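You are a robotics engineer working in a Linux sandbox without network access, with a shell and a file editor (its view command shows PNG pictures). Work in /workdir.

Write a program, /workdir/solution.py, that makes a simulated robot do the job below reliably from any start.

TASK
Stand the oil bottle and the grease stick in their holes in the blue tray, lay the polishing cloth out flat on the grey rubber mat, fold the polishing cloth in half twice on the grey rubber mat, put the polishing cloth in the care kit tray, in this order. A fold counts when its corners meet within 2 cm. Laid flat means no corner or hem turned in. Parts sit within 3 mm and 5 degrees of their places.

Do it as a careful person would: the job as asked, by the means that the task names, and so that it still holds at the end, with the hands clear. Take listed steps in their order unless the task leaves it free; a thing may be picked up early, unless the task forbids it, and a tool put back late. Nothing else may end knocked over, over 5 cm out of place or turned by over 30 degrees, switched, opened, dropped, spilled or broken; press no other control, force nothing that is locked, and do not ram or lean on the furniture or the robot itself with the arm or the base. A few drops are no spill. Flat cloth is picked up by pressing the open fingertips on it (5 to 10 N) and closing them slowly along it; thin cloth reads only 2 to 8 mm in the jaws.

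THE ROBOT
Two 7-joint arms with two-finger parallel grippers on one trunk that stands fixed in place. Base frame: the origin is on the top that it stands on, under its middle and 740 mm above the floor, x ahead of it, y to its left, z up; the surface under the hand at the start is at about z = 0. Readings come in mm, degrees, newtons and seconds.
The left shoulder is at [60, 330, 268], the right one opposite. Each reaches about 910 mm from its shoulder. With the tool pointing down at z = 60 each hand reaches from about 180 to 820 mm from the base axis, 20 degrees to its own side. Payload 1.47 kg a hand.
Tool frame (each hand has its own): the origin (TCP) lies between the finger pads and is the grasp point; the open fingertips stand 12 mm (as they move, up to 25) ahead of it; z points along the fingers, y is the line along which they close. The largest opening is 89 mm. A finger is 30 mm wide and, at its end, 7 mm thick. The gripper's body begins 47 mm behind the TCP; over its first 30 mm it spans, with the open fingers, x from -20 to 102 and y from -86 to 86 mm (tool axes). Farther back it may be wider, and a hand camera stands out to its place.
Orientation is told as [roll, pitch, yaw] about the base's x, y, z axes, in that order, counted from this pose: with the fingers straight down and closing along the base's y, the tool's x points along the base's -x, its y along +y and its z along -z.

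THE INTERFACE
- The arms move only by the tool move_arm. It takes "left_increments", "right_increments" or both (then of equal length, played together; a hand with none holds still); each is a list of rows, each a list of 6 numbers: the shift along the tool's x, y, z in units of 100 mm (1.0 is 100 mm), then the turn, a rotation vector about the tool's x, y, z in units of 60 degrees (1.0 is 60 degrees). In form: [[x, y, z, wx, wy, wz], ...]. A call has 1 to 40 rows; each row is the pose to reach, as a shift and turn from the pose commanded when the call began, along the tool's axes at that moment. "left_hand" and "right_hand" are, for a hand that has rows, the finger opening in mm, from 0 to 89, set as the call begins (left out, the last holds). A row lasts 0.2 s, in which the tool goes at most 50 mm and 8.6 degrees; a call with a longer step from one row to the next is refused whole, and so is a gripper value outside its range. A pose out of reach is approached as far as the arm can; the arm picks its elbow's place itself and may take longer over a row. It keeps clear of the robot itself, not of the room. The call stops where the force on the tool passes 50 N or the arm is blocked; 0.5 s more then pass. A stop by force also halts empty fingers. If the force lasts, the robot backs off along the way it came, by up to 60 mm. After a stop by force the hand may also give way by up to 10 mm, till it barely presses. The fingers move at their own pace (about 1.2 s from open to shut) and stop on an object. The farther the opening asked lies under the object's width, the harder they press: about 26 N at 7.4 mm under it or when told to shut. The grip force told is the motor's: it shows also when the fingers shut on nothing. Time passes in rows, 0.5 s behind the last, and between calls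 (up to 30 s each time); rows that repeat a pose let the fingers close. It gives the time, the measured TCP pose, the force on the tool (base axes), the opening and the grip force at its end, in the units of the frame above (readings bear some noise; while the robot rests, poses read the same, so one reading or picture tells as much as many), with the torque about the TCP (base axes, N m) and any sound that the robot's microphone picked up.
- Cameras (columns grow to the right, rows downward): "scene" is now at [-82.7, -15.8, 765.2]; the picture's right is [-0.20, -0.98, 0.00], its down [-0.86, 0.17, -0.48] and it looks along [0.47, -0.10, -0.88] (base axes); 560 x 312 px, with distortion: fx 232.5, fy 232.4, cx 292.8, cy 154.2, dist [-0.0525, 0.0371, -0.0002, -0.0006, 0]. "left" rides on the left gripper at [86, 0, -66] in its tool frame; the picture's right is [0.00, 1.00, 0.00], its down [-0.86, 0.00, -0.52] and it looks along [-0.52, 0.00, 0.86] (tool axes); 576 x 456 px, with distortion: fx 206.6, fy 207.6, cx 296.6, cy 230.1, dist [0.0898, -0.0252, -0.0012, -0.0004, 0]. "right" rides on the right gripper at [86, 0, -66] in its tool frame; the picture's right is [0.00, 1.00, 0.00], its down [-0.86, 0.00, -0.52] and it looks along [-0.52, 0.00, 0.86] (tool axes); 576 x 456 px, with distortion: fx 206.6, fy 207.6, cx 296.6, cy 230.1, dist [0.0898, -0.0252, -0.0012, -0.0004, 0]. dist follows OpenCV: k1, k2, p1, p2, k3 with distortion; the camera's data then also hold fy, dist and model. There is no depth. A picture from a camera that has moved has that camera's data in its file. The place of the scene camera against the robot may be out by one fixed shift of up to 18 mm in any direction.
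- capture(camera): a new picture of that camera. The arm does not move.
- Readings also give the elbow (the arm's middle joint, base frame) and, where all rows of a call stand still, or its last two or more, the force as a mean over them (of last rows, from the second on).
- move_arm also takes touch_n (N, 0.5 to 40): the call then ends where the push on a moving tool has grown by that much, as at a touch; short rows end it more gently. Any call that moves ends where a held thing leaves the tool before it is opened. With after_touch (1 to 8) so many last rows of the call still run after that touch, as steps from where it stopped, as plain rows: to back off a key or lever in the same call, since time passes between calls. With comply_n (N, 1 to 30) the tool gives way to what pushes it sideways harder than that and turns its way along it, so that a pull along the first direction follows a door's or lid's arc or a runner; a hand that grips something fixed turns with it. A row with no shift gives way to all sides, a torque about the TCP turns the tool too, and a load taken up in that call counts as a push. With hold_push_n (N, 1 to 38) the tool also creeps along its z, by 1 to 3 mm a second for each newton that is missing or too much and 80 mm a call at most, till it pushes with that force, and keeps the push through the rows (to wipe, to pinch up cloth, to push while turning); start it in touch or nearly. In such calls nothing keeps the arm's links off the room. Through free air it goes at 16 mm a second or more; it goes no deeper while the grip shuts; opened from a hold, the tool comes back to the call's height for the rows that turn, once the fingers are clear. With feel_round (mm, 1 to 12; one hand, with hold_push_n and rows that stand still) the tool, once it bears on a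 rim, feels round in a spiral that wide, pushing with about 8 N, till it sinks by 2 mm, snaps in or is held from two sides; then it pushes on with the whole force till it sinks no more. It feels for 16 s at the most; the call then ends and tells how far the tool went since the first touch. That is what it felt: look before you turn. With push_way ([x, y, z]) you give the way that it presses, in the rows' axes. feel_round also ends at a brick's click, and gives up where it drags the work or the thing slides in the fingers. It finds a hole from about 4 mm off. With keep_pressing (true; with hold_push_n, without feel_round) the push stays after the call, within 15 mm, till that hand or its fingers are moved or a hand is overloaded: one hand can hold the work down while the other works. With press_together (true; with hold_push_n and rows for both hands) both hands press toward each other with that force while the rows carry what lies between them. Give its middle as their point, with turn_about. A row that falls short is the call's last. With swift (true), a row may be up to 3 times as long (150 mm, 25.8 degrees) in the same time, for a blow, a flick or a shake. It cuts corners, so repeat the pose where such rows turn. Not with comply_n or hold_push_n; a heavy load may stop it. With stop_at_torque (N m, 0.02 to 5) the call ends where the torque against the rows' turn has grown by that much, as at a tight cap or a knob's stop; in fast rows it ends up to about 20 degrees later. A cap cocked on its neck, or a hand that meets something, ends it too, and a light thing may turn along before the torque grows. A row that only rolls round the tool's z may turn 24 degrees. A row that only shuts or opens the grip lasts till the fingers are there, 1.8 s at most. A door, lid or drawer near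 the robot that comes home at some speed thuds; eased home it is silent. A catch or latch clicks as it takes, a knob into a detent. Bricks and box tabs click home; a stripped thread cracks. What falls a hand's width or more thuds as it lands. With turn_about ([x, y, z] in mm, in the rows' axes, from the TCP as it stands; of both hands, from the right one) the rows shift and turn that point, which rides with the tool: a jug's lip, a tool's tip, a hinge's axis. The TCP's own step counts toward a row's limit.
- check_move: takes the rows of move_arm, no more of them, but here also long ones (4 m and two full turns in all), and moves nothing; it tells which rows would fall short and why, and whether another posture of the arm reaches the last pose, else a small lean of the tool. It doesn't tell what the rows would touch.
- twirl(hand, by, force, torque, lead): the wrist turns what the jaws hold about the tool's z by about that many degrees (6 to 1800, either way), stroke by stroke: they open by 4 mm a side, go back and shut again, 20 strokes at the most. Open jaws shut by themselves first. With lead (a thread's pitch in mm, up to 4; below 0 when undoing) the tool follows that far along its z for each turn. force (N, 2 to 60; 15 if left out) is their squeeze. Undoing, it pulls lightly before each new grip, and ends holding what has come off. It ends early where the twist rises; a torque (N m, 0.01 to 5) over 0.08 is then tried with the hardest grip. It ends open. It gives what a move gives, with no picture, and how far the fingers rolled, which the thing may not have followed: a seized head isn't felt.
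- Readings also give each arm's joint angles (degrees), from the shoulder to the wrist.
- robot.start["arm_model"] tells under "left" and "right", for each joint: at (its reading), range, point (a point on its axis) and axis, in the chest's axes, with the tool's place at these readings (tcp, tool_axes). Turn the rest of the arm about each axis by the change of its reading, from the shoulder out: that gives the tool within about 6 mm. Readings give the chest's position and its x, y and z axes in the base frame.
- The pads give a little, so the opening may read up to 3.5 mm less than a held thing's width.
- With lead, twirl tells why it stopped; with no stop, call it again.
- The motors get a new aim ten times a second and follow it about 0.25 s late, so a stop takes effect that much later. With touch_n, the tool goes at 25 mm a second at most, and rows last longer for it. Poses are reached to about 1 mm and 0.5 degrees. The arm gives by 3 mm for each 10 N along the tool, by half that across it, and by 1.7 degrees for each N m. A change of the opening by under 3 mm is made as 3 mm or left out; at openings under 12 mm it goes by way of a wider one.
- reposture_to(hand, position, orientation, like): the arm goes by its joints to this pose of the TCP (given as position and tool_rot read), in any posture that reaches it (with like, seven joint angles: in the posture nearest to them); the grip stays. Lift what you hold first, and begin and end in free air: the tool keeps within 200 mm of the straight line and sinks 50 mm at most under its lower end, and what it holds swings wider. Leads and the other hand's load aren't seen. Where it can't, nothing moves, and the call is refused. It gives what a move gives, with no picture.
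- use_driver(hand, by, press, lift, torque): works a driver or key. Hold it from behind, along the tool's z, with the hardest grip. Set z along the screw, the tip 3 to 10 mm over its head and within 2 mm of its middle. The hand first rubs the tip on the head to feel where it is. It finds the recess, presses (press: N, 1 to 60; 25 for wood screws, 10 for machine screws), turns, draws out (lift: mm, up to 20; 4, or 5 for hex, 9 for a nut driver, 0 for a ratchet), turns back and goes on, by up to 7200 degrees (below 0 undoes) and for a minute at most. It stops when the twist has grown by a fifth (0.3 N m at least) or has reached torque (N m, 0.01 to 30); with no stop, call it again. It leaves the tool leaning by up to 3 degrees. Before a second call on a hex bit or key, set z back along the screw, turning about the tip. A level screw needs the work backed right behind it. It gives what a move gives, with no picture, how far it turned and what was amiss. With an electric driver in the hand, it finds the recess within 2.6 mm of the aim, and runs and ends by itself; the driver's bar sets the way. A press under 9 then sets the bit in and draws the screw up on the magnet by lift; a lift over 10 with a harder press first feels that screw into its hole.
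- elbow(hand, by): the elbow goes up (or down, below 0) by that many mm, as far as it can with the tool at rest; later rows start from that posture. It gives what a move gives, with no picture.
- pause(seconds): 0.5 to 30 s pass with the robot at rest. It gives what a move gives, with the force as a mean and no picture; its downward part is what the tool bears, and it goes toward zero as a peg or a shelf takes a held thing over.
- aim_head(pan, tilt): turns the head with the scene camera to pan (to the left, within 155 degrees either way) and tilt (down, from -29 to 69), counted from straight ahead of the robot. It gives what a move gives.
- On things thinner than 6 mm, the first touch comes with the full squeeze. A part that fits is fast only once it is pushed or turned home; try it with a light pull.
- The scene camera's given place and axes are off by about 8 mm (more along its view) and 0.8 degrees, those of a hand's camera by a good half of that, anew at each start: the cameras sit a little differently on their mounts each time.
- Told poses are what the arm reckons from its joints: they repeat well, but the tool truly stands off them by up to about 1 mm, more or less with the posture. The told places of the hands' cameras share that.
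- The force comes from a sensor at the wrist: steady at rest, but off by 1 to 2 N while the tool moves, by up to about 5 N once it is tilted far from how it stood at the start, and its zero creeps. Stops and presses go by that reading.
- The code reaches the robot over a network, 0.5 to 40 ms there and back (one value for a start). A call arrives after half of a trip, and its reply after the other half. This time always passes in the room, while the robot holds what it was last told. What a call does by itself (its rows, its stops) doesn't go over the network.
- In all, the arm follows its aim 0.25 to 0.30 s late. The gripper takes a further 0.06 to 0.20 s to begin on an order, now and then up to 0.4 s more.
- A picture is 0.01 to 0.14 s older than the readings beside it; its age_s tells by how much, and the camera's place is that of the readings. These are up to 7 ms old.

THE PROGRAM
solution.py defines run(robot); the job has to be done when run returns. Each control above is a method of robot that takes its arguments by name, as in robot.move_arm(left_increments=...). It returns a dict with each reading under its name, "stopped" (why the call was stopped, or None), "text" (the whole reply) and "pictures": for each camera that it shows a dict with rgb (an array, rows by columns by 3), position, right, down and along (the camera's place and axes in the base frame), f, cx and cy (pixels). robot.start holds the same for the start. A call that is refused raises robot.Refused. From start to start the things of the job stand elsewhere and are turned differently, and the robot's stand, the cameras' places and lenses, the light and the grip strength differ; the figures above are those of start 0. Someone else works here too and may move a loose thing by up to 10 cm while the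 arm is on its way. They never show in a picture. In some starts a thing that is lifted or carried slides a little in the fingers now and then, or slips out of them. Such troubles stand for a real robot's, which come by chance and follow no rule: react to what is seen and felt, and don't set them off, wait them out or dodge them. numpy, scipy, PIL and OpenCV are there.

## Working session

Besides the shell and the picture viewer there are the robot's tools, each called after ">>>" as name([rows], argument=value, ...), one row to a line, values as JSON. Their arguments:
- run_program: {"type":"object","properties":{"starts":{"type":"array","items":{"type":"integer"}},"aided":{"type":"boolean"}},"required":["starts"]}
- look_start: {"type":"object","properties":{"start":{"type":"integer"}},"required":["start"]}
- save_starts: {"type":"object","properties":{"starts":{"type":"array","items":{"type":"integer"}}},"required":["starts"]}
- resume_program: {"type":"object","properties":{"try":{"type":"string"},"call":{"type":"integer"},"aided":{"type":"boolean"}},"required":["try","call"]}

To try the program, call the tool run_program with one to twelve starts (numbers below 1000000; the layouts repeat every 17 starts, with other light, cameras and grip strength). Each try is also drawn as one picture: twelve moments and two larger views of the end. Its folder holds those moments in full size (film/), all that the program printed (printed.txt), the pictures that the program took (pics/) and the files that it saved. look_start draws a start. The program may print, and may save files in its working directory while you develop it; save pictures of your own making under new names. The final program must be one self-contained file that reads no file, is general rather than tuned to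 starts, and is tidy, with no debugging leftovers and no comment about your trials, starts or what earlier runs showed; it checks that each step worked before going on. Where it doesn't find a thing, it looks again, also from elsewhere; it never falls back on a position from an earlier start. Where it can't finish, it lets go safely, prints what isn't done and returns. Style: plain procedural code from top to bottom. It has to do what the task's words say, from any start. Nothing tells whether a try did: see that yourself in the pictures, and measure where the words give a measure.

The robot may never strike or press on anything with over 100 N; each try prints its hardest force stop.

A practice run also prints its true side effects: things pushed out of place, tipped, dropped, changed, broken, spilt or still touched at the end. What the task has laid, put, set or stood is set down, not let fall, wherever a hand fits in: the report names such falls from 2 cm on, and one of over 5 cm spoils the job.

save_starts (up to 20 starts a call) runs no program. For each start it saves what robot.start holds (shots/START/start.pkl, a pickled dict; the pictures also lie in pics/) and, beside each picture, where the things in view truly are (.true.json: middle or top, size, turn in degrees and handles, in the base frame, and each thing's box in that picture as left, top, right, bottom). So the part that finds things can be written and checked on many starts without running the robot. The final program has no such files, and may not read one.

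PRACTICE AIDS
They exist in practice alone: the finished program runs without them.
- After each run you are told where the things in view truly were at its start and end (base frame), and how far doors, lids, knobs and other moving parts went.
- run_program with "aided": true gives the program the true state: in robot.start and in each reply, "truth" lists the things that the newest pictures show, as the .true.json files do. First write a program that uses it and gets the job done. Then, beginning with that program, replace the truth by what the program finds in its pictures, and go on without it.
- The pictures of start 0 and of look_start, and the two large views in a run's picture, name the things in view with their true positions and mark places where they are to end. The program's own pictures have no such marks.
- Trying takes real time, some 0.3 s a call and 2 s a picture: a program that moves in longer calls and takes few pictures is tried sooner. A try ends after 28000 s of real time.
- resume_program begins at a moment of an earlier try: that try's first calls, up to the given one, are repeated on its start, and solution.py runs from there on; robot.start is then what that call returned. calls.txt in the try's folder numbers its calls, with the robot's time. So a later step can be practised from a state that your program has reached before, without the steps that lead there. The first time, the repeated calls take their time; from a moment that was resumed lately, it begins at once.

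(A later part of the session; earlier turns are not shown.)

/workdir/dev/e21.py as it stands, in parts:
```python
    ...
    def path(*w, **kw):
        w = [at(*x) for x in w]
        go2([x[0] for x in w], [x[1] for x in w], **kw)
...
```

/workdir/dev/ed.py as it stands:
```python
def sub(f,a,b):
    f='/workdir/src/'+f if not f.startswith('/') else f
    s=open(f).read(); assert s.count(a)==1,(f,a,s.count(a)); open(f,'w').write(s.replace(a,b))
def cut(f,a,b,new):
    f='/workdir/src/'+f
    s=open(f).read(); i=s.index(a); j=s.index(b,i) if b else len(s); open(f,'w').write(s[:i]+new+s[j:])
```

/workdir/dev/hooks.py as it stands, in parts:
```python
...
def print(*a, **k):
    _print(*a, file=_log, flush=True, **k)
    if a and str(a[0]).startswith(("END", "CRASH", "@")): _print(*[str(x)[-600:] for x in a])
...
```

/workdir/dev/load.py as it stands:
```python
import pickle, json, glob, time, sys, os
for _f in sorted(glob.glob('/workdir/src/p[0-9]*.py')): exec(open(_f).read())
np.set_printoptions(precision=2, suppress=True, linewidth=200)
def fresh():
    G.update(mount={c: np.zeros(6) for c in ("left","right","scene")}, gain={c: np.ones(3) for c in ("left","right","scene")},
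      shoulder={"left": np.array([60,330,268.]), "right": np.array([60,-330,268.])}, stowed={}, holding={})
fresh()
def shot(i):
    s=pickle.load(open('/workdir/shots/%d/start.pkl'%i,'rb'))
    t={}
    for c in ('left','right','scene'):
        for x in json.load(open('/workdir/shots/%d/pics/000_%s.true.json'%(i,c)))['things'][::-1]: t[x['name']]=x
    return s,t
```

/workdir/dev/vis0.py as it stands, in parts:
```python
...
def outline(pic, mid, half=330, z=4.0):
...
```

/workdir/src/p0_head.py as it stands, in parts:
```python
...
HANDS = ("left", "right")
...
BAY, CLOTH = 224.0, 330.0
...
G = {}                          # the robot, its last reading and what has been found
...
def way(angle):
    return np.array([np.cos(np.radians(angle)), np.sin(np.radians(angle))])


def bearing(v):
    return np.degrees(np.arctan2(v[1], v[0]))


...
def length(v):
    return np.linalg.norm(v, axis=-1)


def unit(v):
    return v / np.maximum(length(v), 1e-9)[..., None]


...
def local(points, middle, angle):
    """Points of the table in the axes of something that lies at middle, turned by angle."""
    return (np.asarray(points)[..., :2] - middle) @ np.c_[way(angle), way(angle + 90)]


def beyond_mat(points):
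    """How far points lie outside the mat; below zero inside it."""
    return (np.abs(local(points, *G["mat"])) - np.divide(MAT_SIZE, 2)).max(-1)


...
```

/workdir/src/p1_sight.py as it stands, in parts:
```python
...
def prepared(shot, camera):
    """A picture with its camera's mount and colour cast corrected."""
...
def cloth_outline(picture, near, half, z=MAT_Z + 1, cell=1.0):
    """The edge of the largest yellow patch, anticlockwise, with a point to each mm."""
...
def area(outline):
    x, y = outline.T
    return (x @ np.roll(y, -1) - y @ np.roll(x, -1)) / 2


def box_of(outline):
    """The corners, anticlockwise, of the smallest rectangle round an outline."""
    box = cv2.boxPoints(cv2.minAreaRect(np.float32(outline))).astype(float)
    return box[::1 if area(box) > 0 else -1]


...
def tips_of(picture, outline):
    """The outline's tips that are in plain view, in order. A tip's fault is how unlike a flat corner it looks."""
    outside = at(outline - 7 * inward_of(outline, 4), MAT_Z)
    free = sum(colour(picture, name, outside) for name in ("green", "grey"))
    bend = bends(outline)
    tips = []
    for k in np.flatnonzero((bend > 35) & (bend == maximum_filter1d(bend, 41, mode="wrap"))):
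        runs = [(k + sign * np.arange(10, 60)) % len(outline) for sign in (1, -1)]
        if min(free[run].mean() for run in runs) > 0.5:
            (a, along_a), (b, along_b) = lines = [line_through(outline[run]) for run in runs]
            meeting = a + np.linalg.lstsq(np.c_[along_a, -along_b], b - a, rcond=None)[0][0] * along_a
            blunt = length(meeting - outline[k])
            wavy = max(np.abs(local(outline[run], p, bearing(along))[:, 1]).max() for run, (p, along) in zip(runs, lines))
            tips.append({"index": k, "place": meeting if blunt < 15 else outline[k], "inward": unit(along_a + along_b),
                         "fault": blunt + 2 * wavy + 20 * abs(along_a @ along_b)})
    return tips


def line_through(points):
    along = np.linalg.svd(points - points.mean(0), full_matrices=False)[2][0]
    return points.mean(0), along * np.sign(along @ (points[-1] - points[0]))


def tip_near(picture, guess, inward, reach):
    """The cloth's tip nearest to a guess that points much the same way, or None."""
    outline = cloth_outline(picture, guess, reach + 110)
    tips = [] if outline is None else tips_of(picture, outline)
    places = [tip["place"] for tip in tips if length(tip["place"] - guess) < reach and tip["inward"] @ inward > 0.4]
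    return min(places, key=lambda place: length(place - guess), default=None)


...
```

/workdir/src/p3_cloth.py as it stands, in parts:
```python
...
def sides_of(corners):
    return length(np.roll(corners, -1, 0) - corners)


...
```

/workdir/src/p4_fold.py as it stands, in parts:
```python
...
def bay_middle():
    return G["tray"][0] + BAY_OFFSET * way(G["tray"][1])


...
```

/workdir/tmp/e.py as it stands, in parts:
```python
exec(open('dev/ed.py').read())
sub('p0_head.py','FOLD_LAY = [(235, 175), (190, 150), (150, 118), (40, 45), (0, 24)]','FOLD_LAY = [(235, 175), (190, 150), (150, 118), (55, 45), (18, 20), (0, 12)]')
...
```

```bash
cd /workdir; cat > tmp/j1.py <<'E'
exec(open('/workdir/dev/load.py').read())
for s in range(12):
    out={h:[] for h in HANDS}
    for f in sorted(glob.glob('runs/082_start%d/v*.pkl'%s)):
        d=pickle.load(open(f,'rb'))
        for h in HANDS:
            j=d['reading'][h+'_joint angles']; out[h].append((j[0],j[2]))
    for h in HANDS: print(s,h[0],' '.join('%d/%d'%(a/10,b/10) for a,b in out[h][20::2]))
d=pickle.load(open('shots/0/start.pkl','rb'))
for h in HANDS: print(d['arm_model'][h]['range'])
E
python3 tmp/j1.py
```

```text
0 l -3/5 -7/3 -1/4 -5/7 -3/4 -8/4 -5/6 0/5 0/4 -1/5 -2/9 -2/6 -13/12 -9/12 -11/15 -1/4 -1/5 -1/4
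0 r 3/-4 3/-4 4/-5 4/-5 4/-5 5/0 4/-3 5/-1 2/-4 3/-1 0/-2 3/0 3/3 -2/0 1/1 -1/0 -2/0 -2/0
1 l -1/3 -2/2 -3/1 -1/5 0/4 0/4 1/3 3/0 4/0 2/0 2/2 1/0 4/0 4/-1 1/-3 3/0 3/-1 3/0 3/1 2/0 0/-2 2/1 3/0 0/0 1/2 0/1
1 r 3/-4 3/-4 7/0 5/-3 5/-1 6/-1 7/-3 1/-3 1/-3 4/0 3/0 3/0 0/-1 2/1 3/1 -1/0 0/4 -8/11 -12/12 -6/10 2/5 -11/12 -1/4 -11/12 -11/12 -11/12
2 l 0/1 -1/0 -2/0 0/2 1/4 1/5 -2/0 -1/4 -1/6 0/5 1/1 2/3 0/2 0/1 -1/0 1/2 -3/1 0/3 0/2
2 r 4/-5 4/-5 7/-1 5/0 3/-4 4/-1 3/0 3/1 4/0 5/-1 0/-1 1/0 0/-2 2/1 5/1 2/0 2/3 -2/0 -2/0
3 l -3/-1 -2/-1 -1/0 1/1 0/-1 0/0 -5/-2 -2/0 1/5 -1/1 1/3 4/-1 3/0 2/-3 3/0
3 r 1/-3 1/-3 4/-4 3/-4 3/-4 3/-4 3/-4 3/-4 1/-3 4/1 3/0 -11/5 0/-1 5/1 0/-2
4 l 3/2 0/0 -1/0 4/2 0/0 1/2 1/3 -1/2 0/4 -13/12 -5/12 -13/12 -9/12 -13/12 -13/12 -9/15 -13/12
4 r 10/-13 10/-13 10/-13 11/-14 16/-9 16/-11 11/-14 15/-11 17/-14 11/-14 10/-13 8/-12 8/-12 12/-13 8/-12 8/-12 12/-14
5 l 0/3 -4/1 0/5 4/-1 -1/4 -6/3 -3/6 -2/5 -7/4 -12/11 -4/5 -12/12 -1/6 -2/7 -3/7 -12/12 -7/10 -4/6 -9/14 -1/5 -5/7 -3/6 -13/12 -7/8 -4/5 -13/12 -14/13 -14/13 -14/13 -14/13 -14/12 -14/13 -14/13 -14/13 -1/6 -13/12 -13/12 -5/6
5 r 2/-4 0/-3 2/-4 2/-4 2/-4 2/-4 2/-4 2/-4 4/-2 2/-4 1/-3 1/-4 1/-3 1/-3 1/-3 2/-1 0/-2 0/-2 0/-2 0/-2 0/-2 0/-2 1/0 0/-2 0/-2 0/-3 2/-4 2/-3 3/-3 1/-3 2/-4 3/-2 2/-2 6/-1 3/-4 3/-5 -2/-4 1/-2
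6 l 0/4 -2/2 -3/1 1/5 -3/4 0/4 -3/10 -9/14 0/8 -5/8 -11/12 -1/9 -3/8 -2/7 -12/12 -6/7 -11/13 -10/11 -11/13 -10/11 -10/14 -11/12
6 r 5/-5 5/-5 5/-5 3/-4 6/0 5/-1 4/-5 5/-3 2/-4 4/-3 4/0 0/-2 3/0 1/-3 2/0 9/-3 4/-5 7/-1 3/-4 5/0 3/-6 1/-3
7 l 0/1 0/0 -2/0 0/1 0/3 -11/11 -9/14 0/6 -1/5 -2/4 -3/7 0/2 -1/3 -1/6 -1/6 -1/4
7 r 3/-4 3/-4 5/0 4/0 4/0 3/-4 4/-2 2/-4 9/-5 4/-5 5/-5 16/-13 6/-5 6/-5 6/-5 6/-5
8 l 0/2 0/0 -2/0 0/2 0/4 0/6 1/3 -11/11 -10/12 -5/6 -9/13 -10/14 -14/14 -11/11 -4/9 -5/9 0/6 -3/8 -10/11
8 r 4/-5 4/-5 5/0 4/0 4/0 5/-1 4/-1 3/-4 3/-4 5/0 4/0 3/0 1/0 0/-2 1/0 1/0 0/-1 2/0 0/-2
9 l 1/2 -1/0 -2/0 2/3 2/3 0/1 0/2 -1/2 0/4 1/4 -1/0 2/1 0/0 1/2 2/1 1/0 2/1 2/0 -1/0 1/0 -1/-1 2/0 0/-2 2/0 0/-1 2/0
9 r 2/-4 2/-4 2/-4 1/-3 0/-1 6/0 1/-3 5/0 4/0 3/0 -1/-1 -1/-1 1/4 2/2 0/-1 1/4 -1/0 1/0 3/0 3/-1 4/-1 7/-3 10/-5 7/-5 6/-2 3/-4
10 l 2/2 0/0 -1/0 3/2 0/0 0/3 0/4 -3/0 0/2 -2/0 0/2 -2/0 1/2 0/2
10 r 4/-5 4/-5 4/-5 3/-4 7/0 6/-3 6/-3 6/-3 7/-3 10/-4 6/-4 6/-1 2/-4 2/-4
11 l 1/0 0/0 0/-1 0/0 1/2 2/2 0/-1 2/0 0/-1 2/0 2/0 0/-2 2/0 2/0 0/-2 2/0 2/0
11 r 4/-5 4/-5 5/-1 4/0 6/-2 3/0 0/-2 1/0 2/0 1/0 1/0 3/0 1/0 1/0 2/0 1/0 1/0
[[-175.0, 175.0], [-116.0, 118.0], [-175.0, 175.0], [-3.0, 181.0], [-175.0, 175.0], [-95.0, 178.0], [-175.0, 175.0]]
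[[-175.0, 175.0], [-116.0, 118.0], [-175.0, 175.0], [-3.0, 181.0], [-175.0, 175.0], [-95.0, 178.0], [-175.0, 175.0]]
```

```bash
cd /workdir; cat > tmp/q1.py <<'E'
exec(open('/workdir/dev/load.py').read())
def meeting(first, second):
    (a, along_a), (b, along_b) = first, second
    return a + np.linalg.lstsq(np.c_[along_a, -along_b], b - a, rcond=None)[0][0] * along_a
def quad_of(outline):
    box = box_of(outline)
    runs = []
    for a, b in zip(box, np.roll(box, -1, 0)):
        along, depth = local(outline, a, bearing(b - a)).T
        runs.append(outline[(np.abs(along / length(b - a) - 0.5) < 0.36) & (depth < 60)])
    lines = [line_through(run) for run in runs]
    wavy = [np.abs(local(run, p, bearing(along))[:, 1]).max() for run, (p, along) in zip(runs, lines)]
    return np.array([meeting(lines[k - 1], lines[k]) for k in range(4)]), np.array(wavy)
for s in range(12):
    for f in sorted(glob.glob('runs/082_start%d/v*find_cloth*.pkl'%s)):
        d=pickle.load(open(f,'rb'))
        if d['cam']=='scene': continue
        t=d['all']['polishing cloth']
        if t['lies_open']<0.86: continue
        G.update(d['G']); pic=prepared(d['pic'],d['cam']); o=cloth_outline(pic,t['centre'][:2],420)
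        q,w=quad_of(o); c=np.array(t['own_corners'])
        k=[length(c[:,:2]-p).argmin() for p in q]
        print(s,os.path.basename(f)[1:4],'open %.2f area %.2f top %2d'%(t['lies_open'],area(o)/CLOTH**2,t['top_z']),'sides',sides_of(q).round(),'diag %3d'%(length(q[0]-q[2])-length(q[1]-q[3])),'wavy',w.round(),'off',length(c[k,:2]-q).round(),'z',c[k,2],'mat %d'%beyond_mat(q).max())
E
python3 tmp/q1.py
```

```text
0 040 open 0.97 area 1.00 top 21 sides [333. 336. 327. 319.] diag  -6 wavy [2. 2. 1. 5.] off [ 5.  3.  5. 11.] z [21.  4.  4.  4.] mat 2
0 041 open 0.98 area 1.00 top 20 sides [333. 335. 325. 324.] diag  -1 wavy [1. 1. 2. 6.] off [ 7.  1.  6. 13.] z [20.  4.  4.  4.] mat 0
0 042 open 0.98 area 1.00 top 20 sides [333. 335. 325. 325.] diag  -2 wavy [1. 2. 2. 6.] off [ 7.  1.  6. 13.] z [20.  4.  4.  4.] mat 0
1 045 open 0.98 area 1.02 top 15 sides [333. 328. 336. 334.] diag   5 wavy [1. 2. 2. 1.] off [ 6.  2.  6. 15.] z [15.  9.  4.  4.] mat -12
1 046 open 0.98 area 1.02 top 15 sides [333. 329. 336. 335.] diag   5 wavy [1. 2. 3. 1.] off [ 6.  2.  6. 15.] z [15.  9.  4.  4.] mat -12
1 057 open 0.99 area 1.02 top 13 sides [335. 325. 334. 335.] diag   1 wavy [2. 4. 4. 1.] off [ 5.  3.  7. 16.] z [13. 10.  4.  4.] mat -15
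1 058 open 0.99 area 1.02 top 13 sides [334. 324. 336. 336.] diag   0 wavy [2. 4. 3. 1.] off [ 8.  9. 10. 21.] z [13. 10.  4.  4.] mat -11
2 044 open 1.00 area 1.02 top 14 sides [335. 335. 331. 332.] diag  -5 wavy [1. 0. 1. 2.] off [6. 6. 4. 3.] z [ 4. 14.  4. 14.] mat -4
2 045 open 1.00 area 1.02 top 14 sides [334. 335. 331. 333.] diag  -1 wavy [1. 2. 1. 2.] off [3. 4. 4. 2.] z [ 4. 14.  4. 14.] mat -7
2 046 open 1.00 area 1.02 top 14 sides [335. 335. 331. 333.] diag  -1 wavy [1. 2. 1. 2.] off [3. 4. 4. 3.] z [ 4. 14.  4. 14.] mat -7
6 032 open 0.90 area 0.91 top 23 sides [338. 322. 274. 336.] diag -17 wavy [ 5.  7. 12.  3.] off [ 5.  9. 22. 17.] z [1. 4. 4. 5.] mat 25
6 033 open 0.91 area 0.93 top 23 sides [339. 325. 274. 337.] diag -22 wavy [ 5.  8. 10.  1.] off [ 5. 10. 19.  6.] z [ 1.  4.  4. 10.] mat 25
6 036 open 0.98 area 0.99 top 20 sides [334. 330. 317. 332.] diag  -1 wavy [ 2.  1.  1. 11.] off [ 3.  5.  4. 22.] z [ 4. 12.  9.  5.] mat -15
6 037 open 0.98 area 1.00 top 20 sides [337. 331. 316. 333.] diag   1 wavy [ 1.  1.  2. 11.] off [ 1.  5.  4. 22.] z [ 4. 12.  9.  5.] mat -16
6 038 open 0.98 area 1.00 top 20 sides [337. 331. 316. 333.] diag   1 wavy [ 1.  1.  2. 11.] off [ 2.  5.  3. 22.] z [ 4. 12.  9.  5.] mat -16
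6 063 open 0.98 area 1.00 top 15 sides [331. 338. 329. 326.] diag  13 wavy [2. 2. 3. 2.] off [ 3.  6. 21. 10.] z [ 6. 10.  4.  9.] mat -7
6 064 open 0.98 area 1.00 top 14 sides [330. 337. 331. 327.] diag  14 wavy [2. 4. 2. 3.] off [ 4.  7. 17. 10.] z [ 6. 10.  4.  9.] mat -9
7 031 open 0.92 area 0.93 top 24 sides [330. 310. 296. 341.] diag  -2 wavy [4. 2. 1. 1.] off [ 8.  9. 23. 31.] z [ 6.  4. 14.  4.] mat -14
7 032 open 0.92 area 0.94 top 22 sides [332. 310. 296. 347.] diag  -4 wavy [4. 3. 3. 1.] off [ 8.  9. 26. 28.] z [ 6.  4. 10.  4.] mat -10
7 035 open 0.98 area 1.02 top 15 sides [339. 339. 323. 329.] diag   0 wavy [1. 1. 1. 3.] off [ 3.  2.  5. 12.] z [ 4.  7.  4. 14.] mat -10
7 036 open 0.98 area 1.01 top 15 sides [338. 336. 322. 330.] diag   3 wavy [1. 2. 3. 4.] off [ 0.  0.  1. 10.] z [ 4.  7.  4. 14.] mat -12
8 047 open 0.87 area 0.88 top 27 sides [329. 264. 338. 316.] diag -29 wavy [ 2. 16.  3.  2.] off [11.  8. 59. 16.] z [ 12. -11.   5.  27.] mat 43
8 050 open 0.86 area 0.88 top 27 sides [346. 264. 323. 317.] diag -52 wavy [ 6. 42.  4.  3.] off [21. 24. 49. 19.] z [ 13. -13.   5.  27.] mat 55
8 053 open 0.96 area 0.99 top 22 sides [337. 337. 338. 306.] diag -23 wavy [3. 2. 1. 4.] off [24. 38.  5. 16.] z [ 4. 22.  9.  4.] mat 0
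8 054 open 0.96 area 0.99 top 20 sides [336. 338. 340. 304.] diag -20 wavy [4. 1. 2. 1.] off [19. 32.  8. 17.] z [ 4. 16.  9.  4.] mat -2
8 057 open 0.96 area 0.99 top 21 sides [340. 337. 306. 333.] diag  16 wavy [1. 1. 2. 3.] off [39.  4. 10. 11.] z [15.  5.  4.  4.] mat -6
8 058 open 0.97 area 0.99 top 20 sides [342. 337. 305. 334.] diag  22 wavy [1. 0. 4. 2.] off [37.  1.  3. 12.] z [17.  5.  4.  4.] mat -2
9 048 open 0.98 area 1.02 top 23 sides [337. 337. 327. 332.] diag   5 wavy [2. 1. 1. 7.] off [ 5. 16.  2. 12.] z [ 8. 23.  4.  3.] mat 3
9 049 open 0.99 area 1.02 top 13 sides [335. 335. 329. 334.] diag   0 wavy [2. 2. 1. 5.] off [3. 3. 2. 7.] z [ 8. 12.  4.  2.] mat 3
9 052 open 0.99 area 1.02 top 18 sides [335. 336. 331. 333.] diag   3 wavy [3. 1. 3. 6.] off [13.  4.  2. 11.] z [ 9. 12.  4.  8.] mat 5
9 053 open 0.99 area 1.02 top 13 sides [333. 335. 334. 335.] diag  -4 wavy [2. 2. 2. 2.] off [4. 2. 2. 4.] z [10. 12.  4.  3.] mat 8
9 056 open 1.00 area 1.03 top 14 sides [337. 337. 334. 330.] diag   0 wavy [3. 1. 2. 2.] off [5. 5. 6. 7.] z [ 4.  9. 11.  4.] mat 5
9 057 open 1.00 area 1.03 top 14 sides [338. 337. 334. 331.] diag   2 wavy [3. 1. 2. 1.] off [6. 3. 6. 6.] z [ 3.  9. 11.  4.] mat 7
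9 060 open 1.00 area 1.03 top 13 sides [334. 339. 331. 335.] diag   0 wavy [2. 1. 1. 1.] off [ 3.  4. 12.  5.] z [ 4. 10. 12.  4.] mat -4
9 061 open 1.00 area 1.03 top 13 sides [333. 340. 331. 335.] diag   3 wavy [1. 1. 2. 2.] off [ 3.  2. 12.  4.] z [ 4. 10. 12.  4.] mat -5
10 034 open 1.00 area 1.02 top 15 sides [332. 335. 334. 330.] diag   3 wavy [3. 1. 3. 3.] off [ 9.  6.  3. 12.] z [15.  9.  4.  4.] mat -12
10 035 open 1.00 area 1.02 top 15 sides [330. 335. 336. 331.] diag   4 wavy [2. 2. 3. 2.] off [ 7.  4.  2. 10.] z [15.  9.  4.  4.] mat -13
11 034 open 0.86 area 0.87 top 23 sides [322. 294. 339. 291.] diag  28 wavy [13. 15.  3.  1.] off [27. 62. 14.  5.] z [10. 19.  7.  6.] mat 106
11 037 open 0.86 area 0.87 top 23 sides [316. 298. 341. 289.] diag  32 wavy [12. 16.  3.  2.] off [27. 59. 16.  6.] z [10. 19.  7.  6.] mat 105
11 040 open 0.86 area 0.87 top 23 sides [317. 298. 341. 289.] diag  33 wavy [13. 16.  3.  2.] off [27. 59. 16.  6.] z [10. 19.  7.  6.] mat 104
11 043 open 0.86 area 0.87 top 23 sides [317. 298. 341. 289.] diag  32 wavy [13. 16.  3.  2.] off [27. 59. 15.  6.] z [10. 19.  7.  6.] mat 104
11 046 open 0.86 area 0.87 top 23 sides [316. 298. 341. 289.] diag  32 wavy [12. 16.  3.  2.] off [26. 59. 16.  6.] z [10. 19.  7.  6.] mat 104
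11 049 open 0.86 area 0.87 top 23 sides [317. 298. 341. 289.] diag  32 wavy [13. 16.  3.  2.] off [27. 59. 16.  6.] z [10. 19.  7.  6.] mat 105
11 052 open 0.86 area 0.87 top 23 sides [317. 298. 341. 289.] diag  32 wavy [13. 16.  4.  2.] off [27. 59. 16.  6.] z [10. 19.  7.  6.] mat 105
```

```bash
cd /workdir; cp -r src old/src_082; cat > tmp/e1.py <<'E'
exec(open('dev/ed.py').read())
# ---- sight: quad and corner fault
sub('p1_sight.py','''            (a, along_a), (b, along_b) = lines = [line_through(outline[run]) for run in runs]
            meeting = a + np.linalg.lstsq(np.c_[along_a, -along_b], b - a, rcond=None)[0][0] * along_a
            blunt = length(meeting - outline[k])
            wavy = max(np.abs(local(outline[run], p, bearing(along))[:, 1]).max() for run, (p, along) in zip(runs, lines))
            tips.append({"index": k, "place": meeting if blunt < 15 else outline[k], "inward": unit(along_a + along_b),
                         "fault": blunt + 2 * wavy + 20 * abs(along_a @ along_b)})
''','''            (_, along_a), (_, along_b) = lines = [line_through(outline[run]) for run in runs]
            blunt = length(meeting(*lines) - outline[k])
            tips.append({"index": k, "place": meeting(*lines) if blunt < 15 else outline[k], "inward": unit(along_a + along_b),
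                         "fault": blunt + 2 * max(waviness(outline[run]) for run in runs) + 20 * abs(along_a @ along_b)})
''')
sub('p1_sight.py','''def tip_near(picture''','''def meeting(first, second):
    (a, along_a), (b, along_b) = first, second
    return a + np.linalg.lstsq(np.c_[along_a, -along_b], b - a, rcond=None)[0][0] * along_a


def waviness(points):
    middle, along = line_through(points)
    return np.abs(local(points, middle, bearing(along))[:, 1]).max()


def sides_of(corners):
    return length(np.roll(corners, -1, 0) - corners)


def corners_of(outline):
    """Where the four straight sides of an outline meet, whatever its own corners do; None if it has no such sides."""
    box = box_of(outline)
    if area(outline) < 0.85 * area(box):
        return None
    runs = []
    for a, b in zip(box, np.roll(box, -1, 0)):
        along, depth = local(outline, a, bearing(b - a)).T
        runs.append(outline[(np.abs(along / length(b - a) - 0.5) < 0.36) & (depth < 50)])
    if min(map(len, runs)) < 50 or max(map(waviness, runs)) > 9:
        return None
    return np.array([meeting(line_through(runs[k - 1]), line_through(runs[k])) for k in range(4)])


def corner_seen(picture, corner, inward):
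    """Where the hems at a corner would meet, and by how much the cloth differs from a flat corner there."""
    outline, axes = cloth_outline(picture, corner, 140), bearing(inward) - 45
    points = local(np.empty((0, 2)) if outline is None else outline, corner, axes)
    hems = [points[(np.abs(points[:, 1 - k] - 58) < 16) & (np.abs(points[:, k]) < 22), k] for k in (0, 1)]
    if min(map(len, hems)) < 20:
        raise RuntimeError("the cloth is no longer where it was")
    offset = np.array([np.median(hem) for hem in hems])
    near = points[length(points - offset) < 70] - offset
    fault = max(length(near[near.sum(1).argmin()]), np.abs(near[near.max(1) < 42].min(1)).max(initial=0))
    return corner + offset @ [way(axes), way(axes + 90)], fault


def tip_near(picture''')
E
python3 tmp/e1.py; cat > tmp/q2.py <<'E'
exec(open('/workdir/dev/load.py').read())
ims=[]
for s in range(12):
    for f in sorted(glob.glob('runs/082_start%d/v*pinch_corners-lay*.pkl'%s)):
        d=pickle.load(open(f,'rb')); t=d['all']['polishing cloth']
        if t['lies_open']<0.7: continue
        G.update(d['G']); pic=prepared(d['pic'],d['cam']); c=np.array(t['own_corners'])
        p=np.array(d['reading'][d['cam']+'_position']); k=length(c[:,:2]-p[:2]).argmin()
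        inward=unit(unit(c[k-1,:2]-c[k,:2])+unit(c[(k+1)%4,:2]-c[k,:2]))
        try: q,fault=corner_seen(pic,c[k,:2],inward)
        except RuntimeError: print(s,f[-40:-30],'none'); continue
        print(s,os.path.basename(f)[1:6],'fault %.1f'%fault,'true off %.0f z %.0f'%(length(q-c[k,:2]),c[k,2]))
E
python3 tmp/q2.py
```

```text
0 038_l fault 11.6 true off 12 z 1
0 039_r fault 5.3 true off 3 z 7
1 043_l fault 8.2 true off 8 z 4
1 044_r fault 8.3 true off 7 z 10
2 042_l fault 11.6 true off 11 z 12
2 043_r fault 8.9 true off 10 z 4
6 034_l fault 2.9 true off 1 z 1
6 035_r fault 4.0 true off 3 z 4
7 033_l fault 3.9 true off 4 z 6
7 034_r fault 8.7 true off 10 z 4
8 045_l fault 12.7 true off 13 z 8
8 046_r_pinc none
8 048_l fault 13.7 true off 11 z 12
8 049_r fault 11.5 true off 12 z -11
8 051_l fault 19.5 true off 19 z 13
8 052_r fault 16.9 true off 18 z -13
8 055_l_pinc none
8 056_r_pinc none
9 050_l fault 3.4 true off 3 z 2
9 051_r fault 4.8 true off 2 z 8
9 054_l fault 2.4 true off 3 z 4
9 055_r fault 4.0 true off 3 z 12
9 058_l fault 4.3 true off 4 z 4
9 059_r fault 8.5 true off 5 z 11
11 035_l fault 4.1 true off 4 z 6
11 036_r fault 15.8 true off 15 z 7
11 038_l fault 3.5 true off 4 z 6
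11 039_r fault 16.7 true off 14 z 7
11 041_l fault 3.2 true off 4 z 6
11 042_r fault 16.8 true off 15 z 7
11 044_l fault 3.8 true off 4 z 6
11 045_r fault 15.9 true off 15 z 7
11 047_l fault 4.2 true off 4 z 6
11 048_r fault 16.0 true off 15 z 7
11 050_l fault 3.4 true off 4 z 6
11 051_r fault 16.5 true off 14 z 7
11 053_l fault 3.5 true off 4 z 6
11 054_r fault 16.4 true off 15 z 7
```

```bash
cd /workdir; awk '/# DRAWN/{f=1} f' runs/082_start7/log.txt | cut -c1-260 | sed -E 's/ +/ /g' | head -40; cat > tmp/q3.py <<'E'
exec(open('/workdir/dev/load.py').read())
for s in range(12):
    for f in sorted(glob.glob('runs/082_start%d/v*find_cloth-lying*.pkl'%s)):
        d=pickle.load(open(f,'rb')); t=d['all']['polishing cloth']
        if t['lies_open']>0.7 or d['cam']=='scene': continue
        G.update(d['G']); pic=prepared(d['pic'],d['cam']); o=cloth_outline(pic,t['centre'][:2],420); c=np.array(t['own_corners'])
        q=corners_of(o); ds=sorted(length(c[i]-c[j]) for i in range(4) for j in range(i))
        print(s,os.path.basename(f)[1:6],'open %.2f'%t['lies_open'],'box',sides_of(box_of(o))[:2].round(),'quad',None if q is None else sides_of(q).round(),'err %.0f'%(ds[1] if t['lies_open']>0.4 else ds[5]), 'bay %.0f'%np.abs(local(o, bay_middle(), G["tray"][1])).max())
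E
python3 tmp/q3.py
```

```text
# DRAWN ( 0 0 z 5) (-32 -2 z 5) ( -6 9 z 5) ( -5 6 z 8) max 32 t513 C [[665,215,5],[686,239,5],[676,213,5],[673,214,8]] top 37 open 0.24
>> draw_into_bay ([572.5 -2.2], [-1. 0.]) -> None (cpu 0.2, real 1245)
 514.8 move_arm<travel | l [769.7 216.4 304.3] [-11 15 134] F[ 0 -1 0] g88.4/0 
 PIC v048_l_find_tray-stow_cloth
>> find_tray () -> None (cpu 1.0, real 1249)
 519.0 move_arm<travel | l [722.6 185.9 343.9] [-12 -8 46] F[0 0 0] g88.9/0 
 PIC v049_l_look_at_cloth-find_cloth-lying
>> edge_middle ([[661.5 213.4]
 [795.9 110. ]
 [905.4 252.3]
 [771. 355.7]], <(658, 2)>, [0.7 0.7]) -> ([834. 298.6], [-0.6 -0.8]) (cpu 0.0, real 1255)
 523.0 move_arm<travel | l [817.7 291.1 110.6] [ 0 20 143] F[ 0 -1 0] g53.7/0 
 PIC v050_l_draw_into_bay-stow_cloth-see_t
 525.1 move_arm<close_on | l [823.3 295.2 41.2] [ -1 20 142] F[ 0 -1 0] g53.7/0 C [[662,213,5],[684,238,5],[674,212,5],[671,212,8]] top 37 open 0.25
 526.8 move_arm<press_on | l [828.6 291.4 32.1] [ -1 20 142] F[-2 -2 7] g54.8/3 C [[665,218,5],[687,241,5],[677,216,5],[674,217,8]] top 32 open 0.26
 527.8 move_arm<press_on | l [829. 290.4 30.1] [ -1 20 142] F[-1 -2 6] g54.8/2 C [[667,221,5],[690,244,5],[679,219,5],[676,220,8]] top 31 open 0.25
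 528.8 move_arm<press_on | l [829.6 290.4 28.1] [ 0 20 142] F[-1 -2 6] g55.2/2 C [[670,224,5],[692,247,5],[681,222,5],[678,223,8]] top 31 open 0.26
 529.7 move_arm<close_on | l [829.5 290.7 28.5] [ 5 20 144] F[4 2 7] g55.2/2 C [[668,223,5],[691,245,5],[680,220,5],[677,221,8]] top 31 open 0.25
 530.7 move_arm<close_on | l [824.6 284.6 30.8] [ 7 20 145] F[4 1 8] g40.5/4 C [[664,224,5],[687,246,5],[675,222,5],[672,222,8]] top 31 open 0.25
 531.7 move_arm<close_on | l [821.8 287.4 32.5] [ 9 20 146] F[5 8 8] g27.9/7 C [[662,235,5],[686,256,5],[673,232,5],[670,232,8]] top 30 open 0.25
 533.3 move_arm<close_on | l [821.2 293.3 32.7] [ 13 20 148] F[ 6 16 8] g17.2/11 C [[660,237,5],[684,258,5],[670,234,5],[668,235,8]] top 29 open 0.25
 TEXT ['left hand out of reach, approached as far as the arm can: row 2 (row 2: the arm is stretched; short by 0.0 mm and 1.0 degrees)'] [-12.4, 84.9, 48.4, 23.6, -27.2, 69.0, -35.2] [69.5, -64.4, -55.8, 119.3, -50.3, 103.1, 2.7]
 534.3 move_arm<close_on | l [820.9 295. 32.3] [ 14 20 148] F[22 20 0] g14.3/28 C [[660,238,5],[683,258,5],[670,234,5],[668,235,8]] top 28 open 0.24
 535.2 move_arm<take_up | l [820.9 294.6 44.4] [ 13 20 147] F[21 19 -2] g13.2/28 C [[660,237,9],[684,258,11],[670,234,9],[668,235,12]] top 41 open 0.24
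>> close_on ({left: ([834. 298.6], [-0.6 -0.8], 142.43)}, {left: <>}, 16, 5.20, ((36, 54), (44, 54), (44, 38), (44, 25), (44, 14), (44, 0))) -> None (cpu 0.1, real 1311)
 536.9 move_arm<draw_into_bay | l [814.4 279.5 86.5] [-10 14 143] F[ 0 -1 1] g22.9/0 stopped in row 6 (left hand): the force on the tool passed its limit at 60 N (the readings C [[655,228,5],[684,251,6],[667,229,5],[661,223,7]] top 28 open 0.25
!! draw_into_bay raised the arm was stopped: stopped in row 6 (left hand): the force on the tool passed its limit at 60 N (the readings are from after the stop); the commanded pose is now the measured one
!! stow_cloth raised the arm was stopped: stopped in row 6 (left hand): the force on the tool passed its limit at 60 N (the readings are from after the stop); the commanded pose is now the measured one
Trouble: the arm was stopped: stopped in row 6 (left hand): the force on the tool passed its limit at 60 N (the readings are from after the stop); the commanded pose is now the measured one
 539.0 move_arm<to_height | l [813.3 280.4 56.4] [ -9 14 143] F[ 0 -1 1] g12.1/0 stopped in row 8 (left hand): the force on the tool changed by as much as was asked; the c C [[655,228,5],[684,251,6],[667,229,5],[661,222,8]] top 27 open 0.25
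 541.0 move_arm<open_and_leave | l [813.3 280.4 56.4] [ -9 14 143] F[0 0 0] g49.9/0 C [[655,228,5],[684,251,6],[668,229,5],[661,223,8]] top 27 open 0.25
 542.3 move_arm<to_height | l [812.6 280.3 149.8] [ -9 14 143] F[0 0 0] g49.9/0 C [[655,228,5],[684,251,6],[668,229,5],[661,223,8]] top 27 open 0.25
 544.0 move_arm<travel | l [772.2 222. 303.5] [-10 18 143] F[ 0 -1 0] g88.9/0 
 PIC v051_l_find_tray-stow_cloth
>> find_tray () -> None (cpu 1.0, real 1340)
 548.2 move_arm<travel | l [742.7 187.3 344.1] [-17 -7 55] F[0 0 0] g88.9/0 
 PIC v052_l_look_at_cloth-find_cloth-lying
# STOWED t548 C [[655,228,5],[684,251,6],[668,229,5],[661,223,8]] top 27 open 0.25
>> stow_cloth () -> None (cpu 1.2, real 1346)
 551.8 move_arm<travel | l [403.8 490.5 300.2] [ 0 0 106] F[0 0 0] g88.9/0 Traceback (most recent call last):
  File "/workdir/tmp/q3.py", line 7, in <module>
    q=corners_of(o); ds=sorted(length(c[i]-c[j]) for i in range(4) for j in range(i))
TypeError: corners_of() missing 1 required positional argument: 'outline'
```

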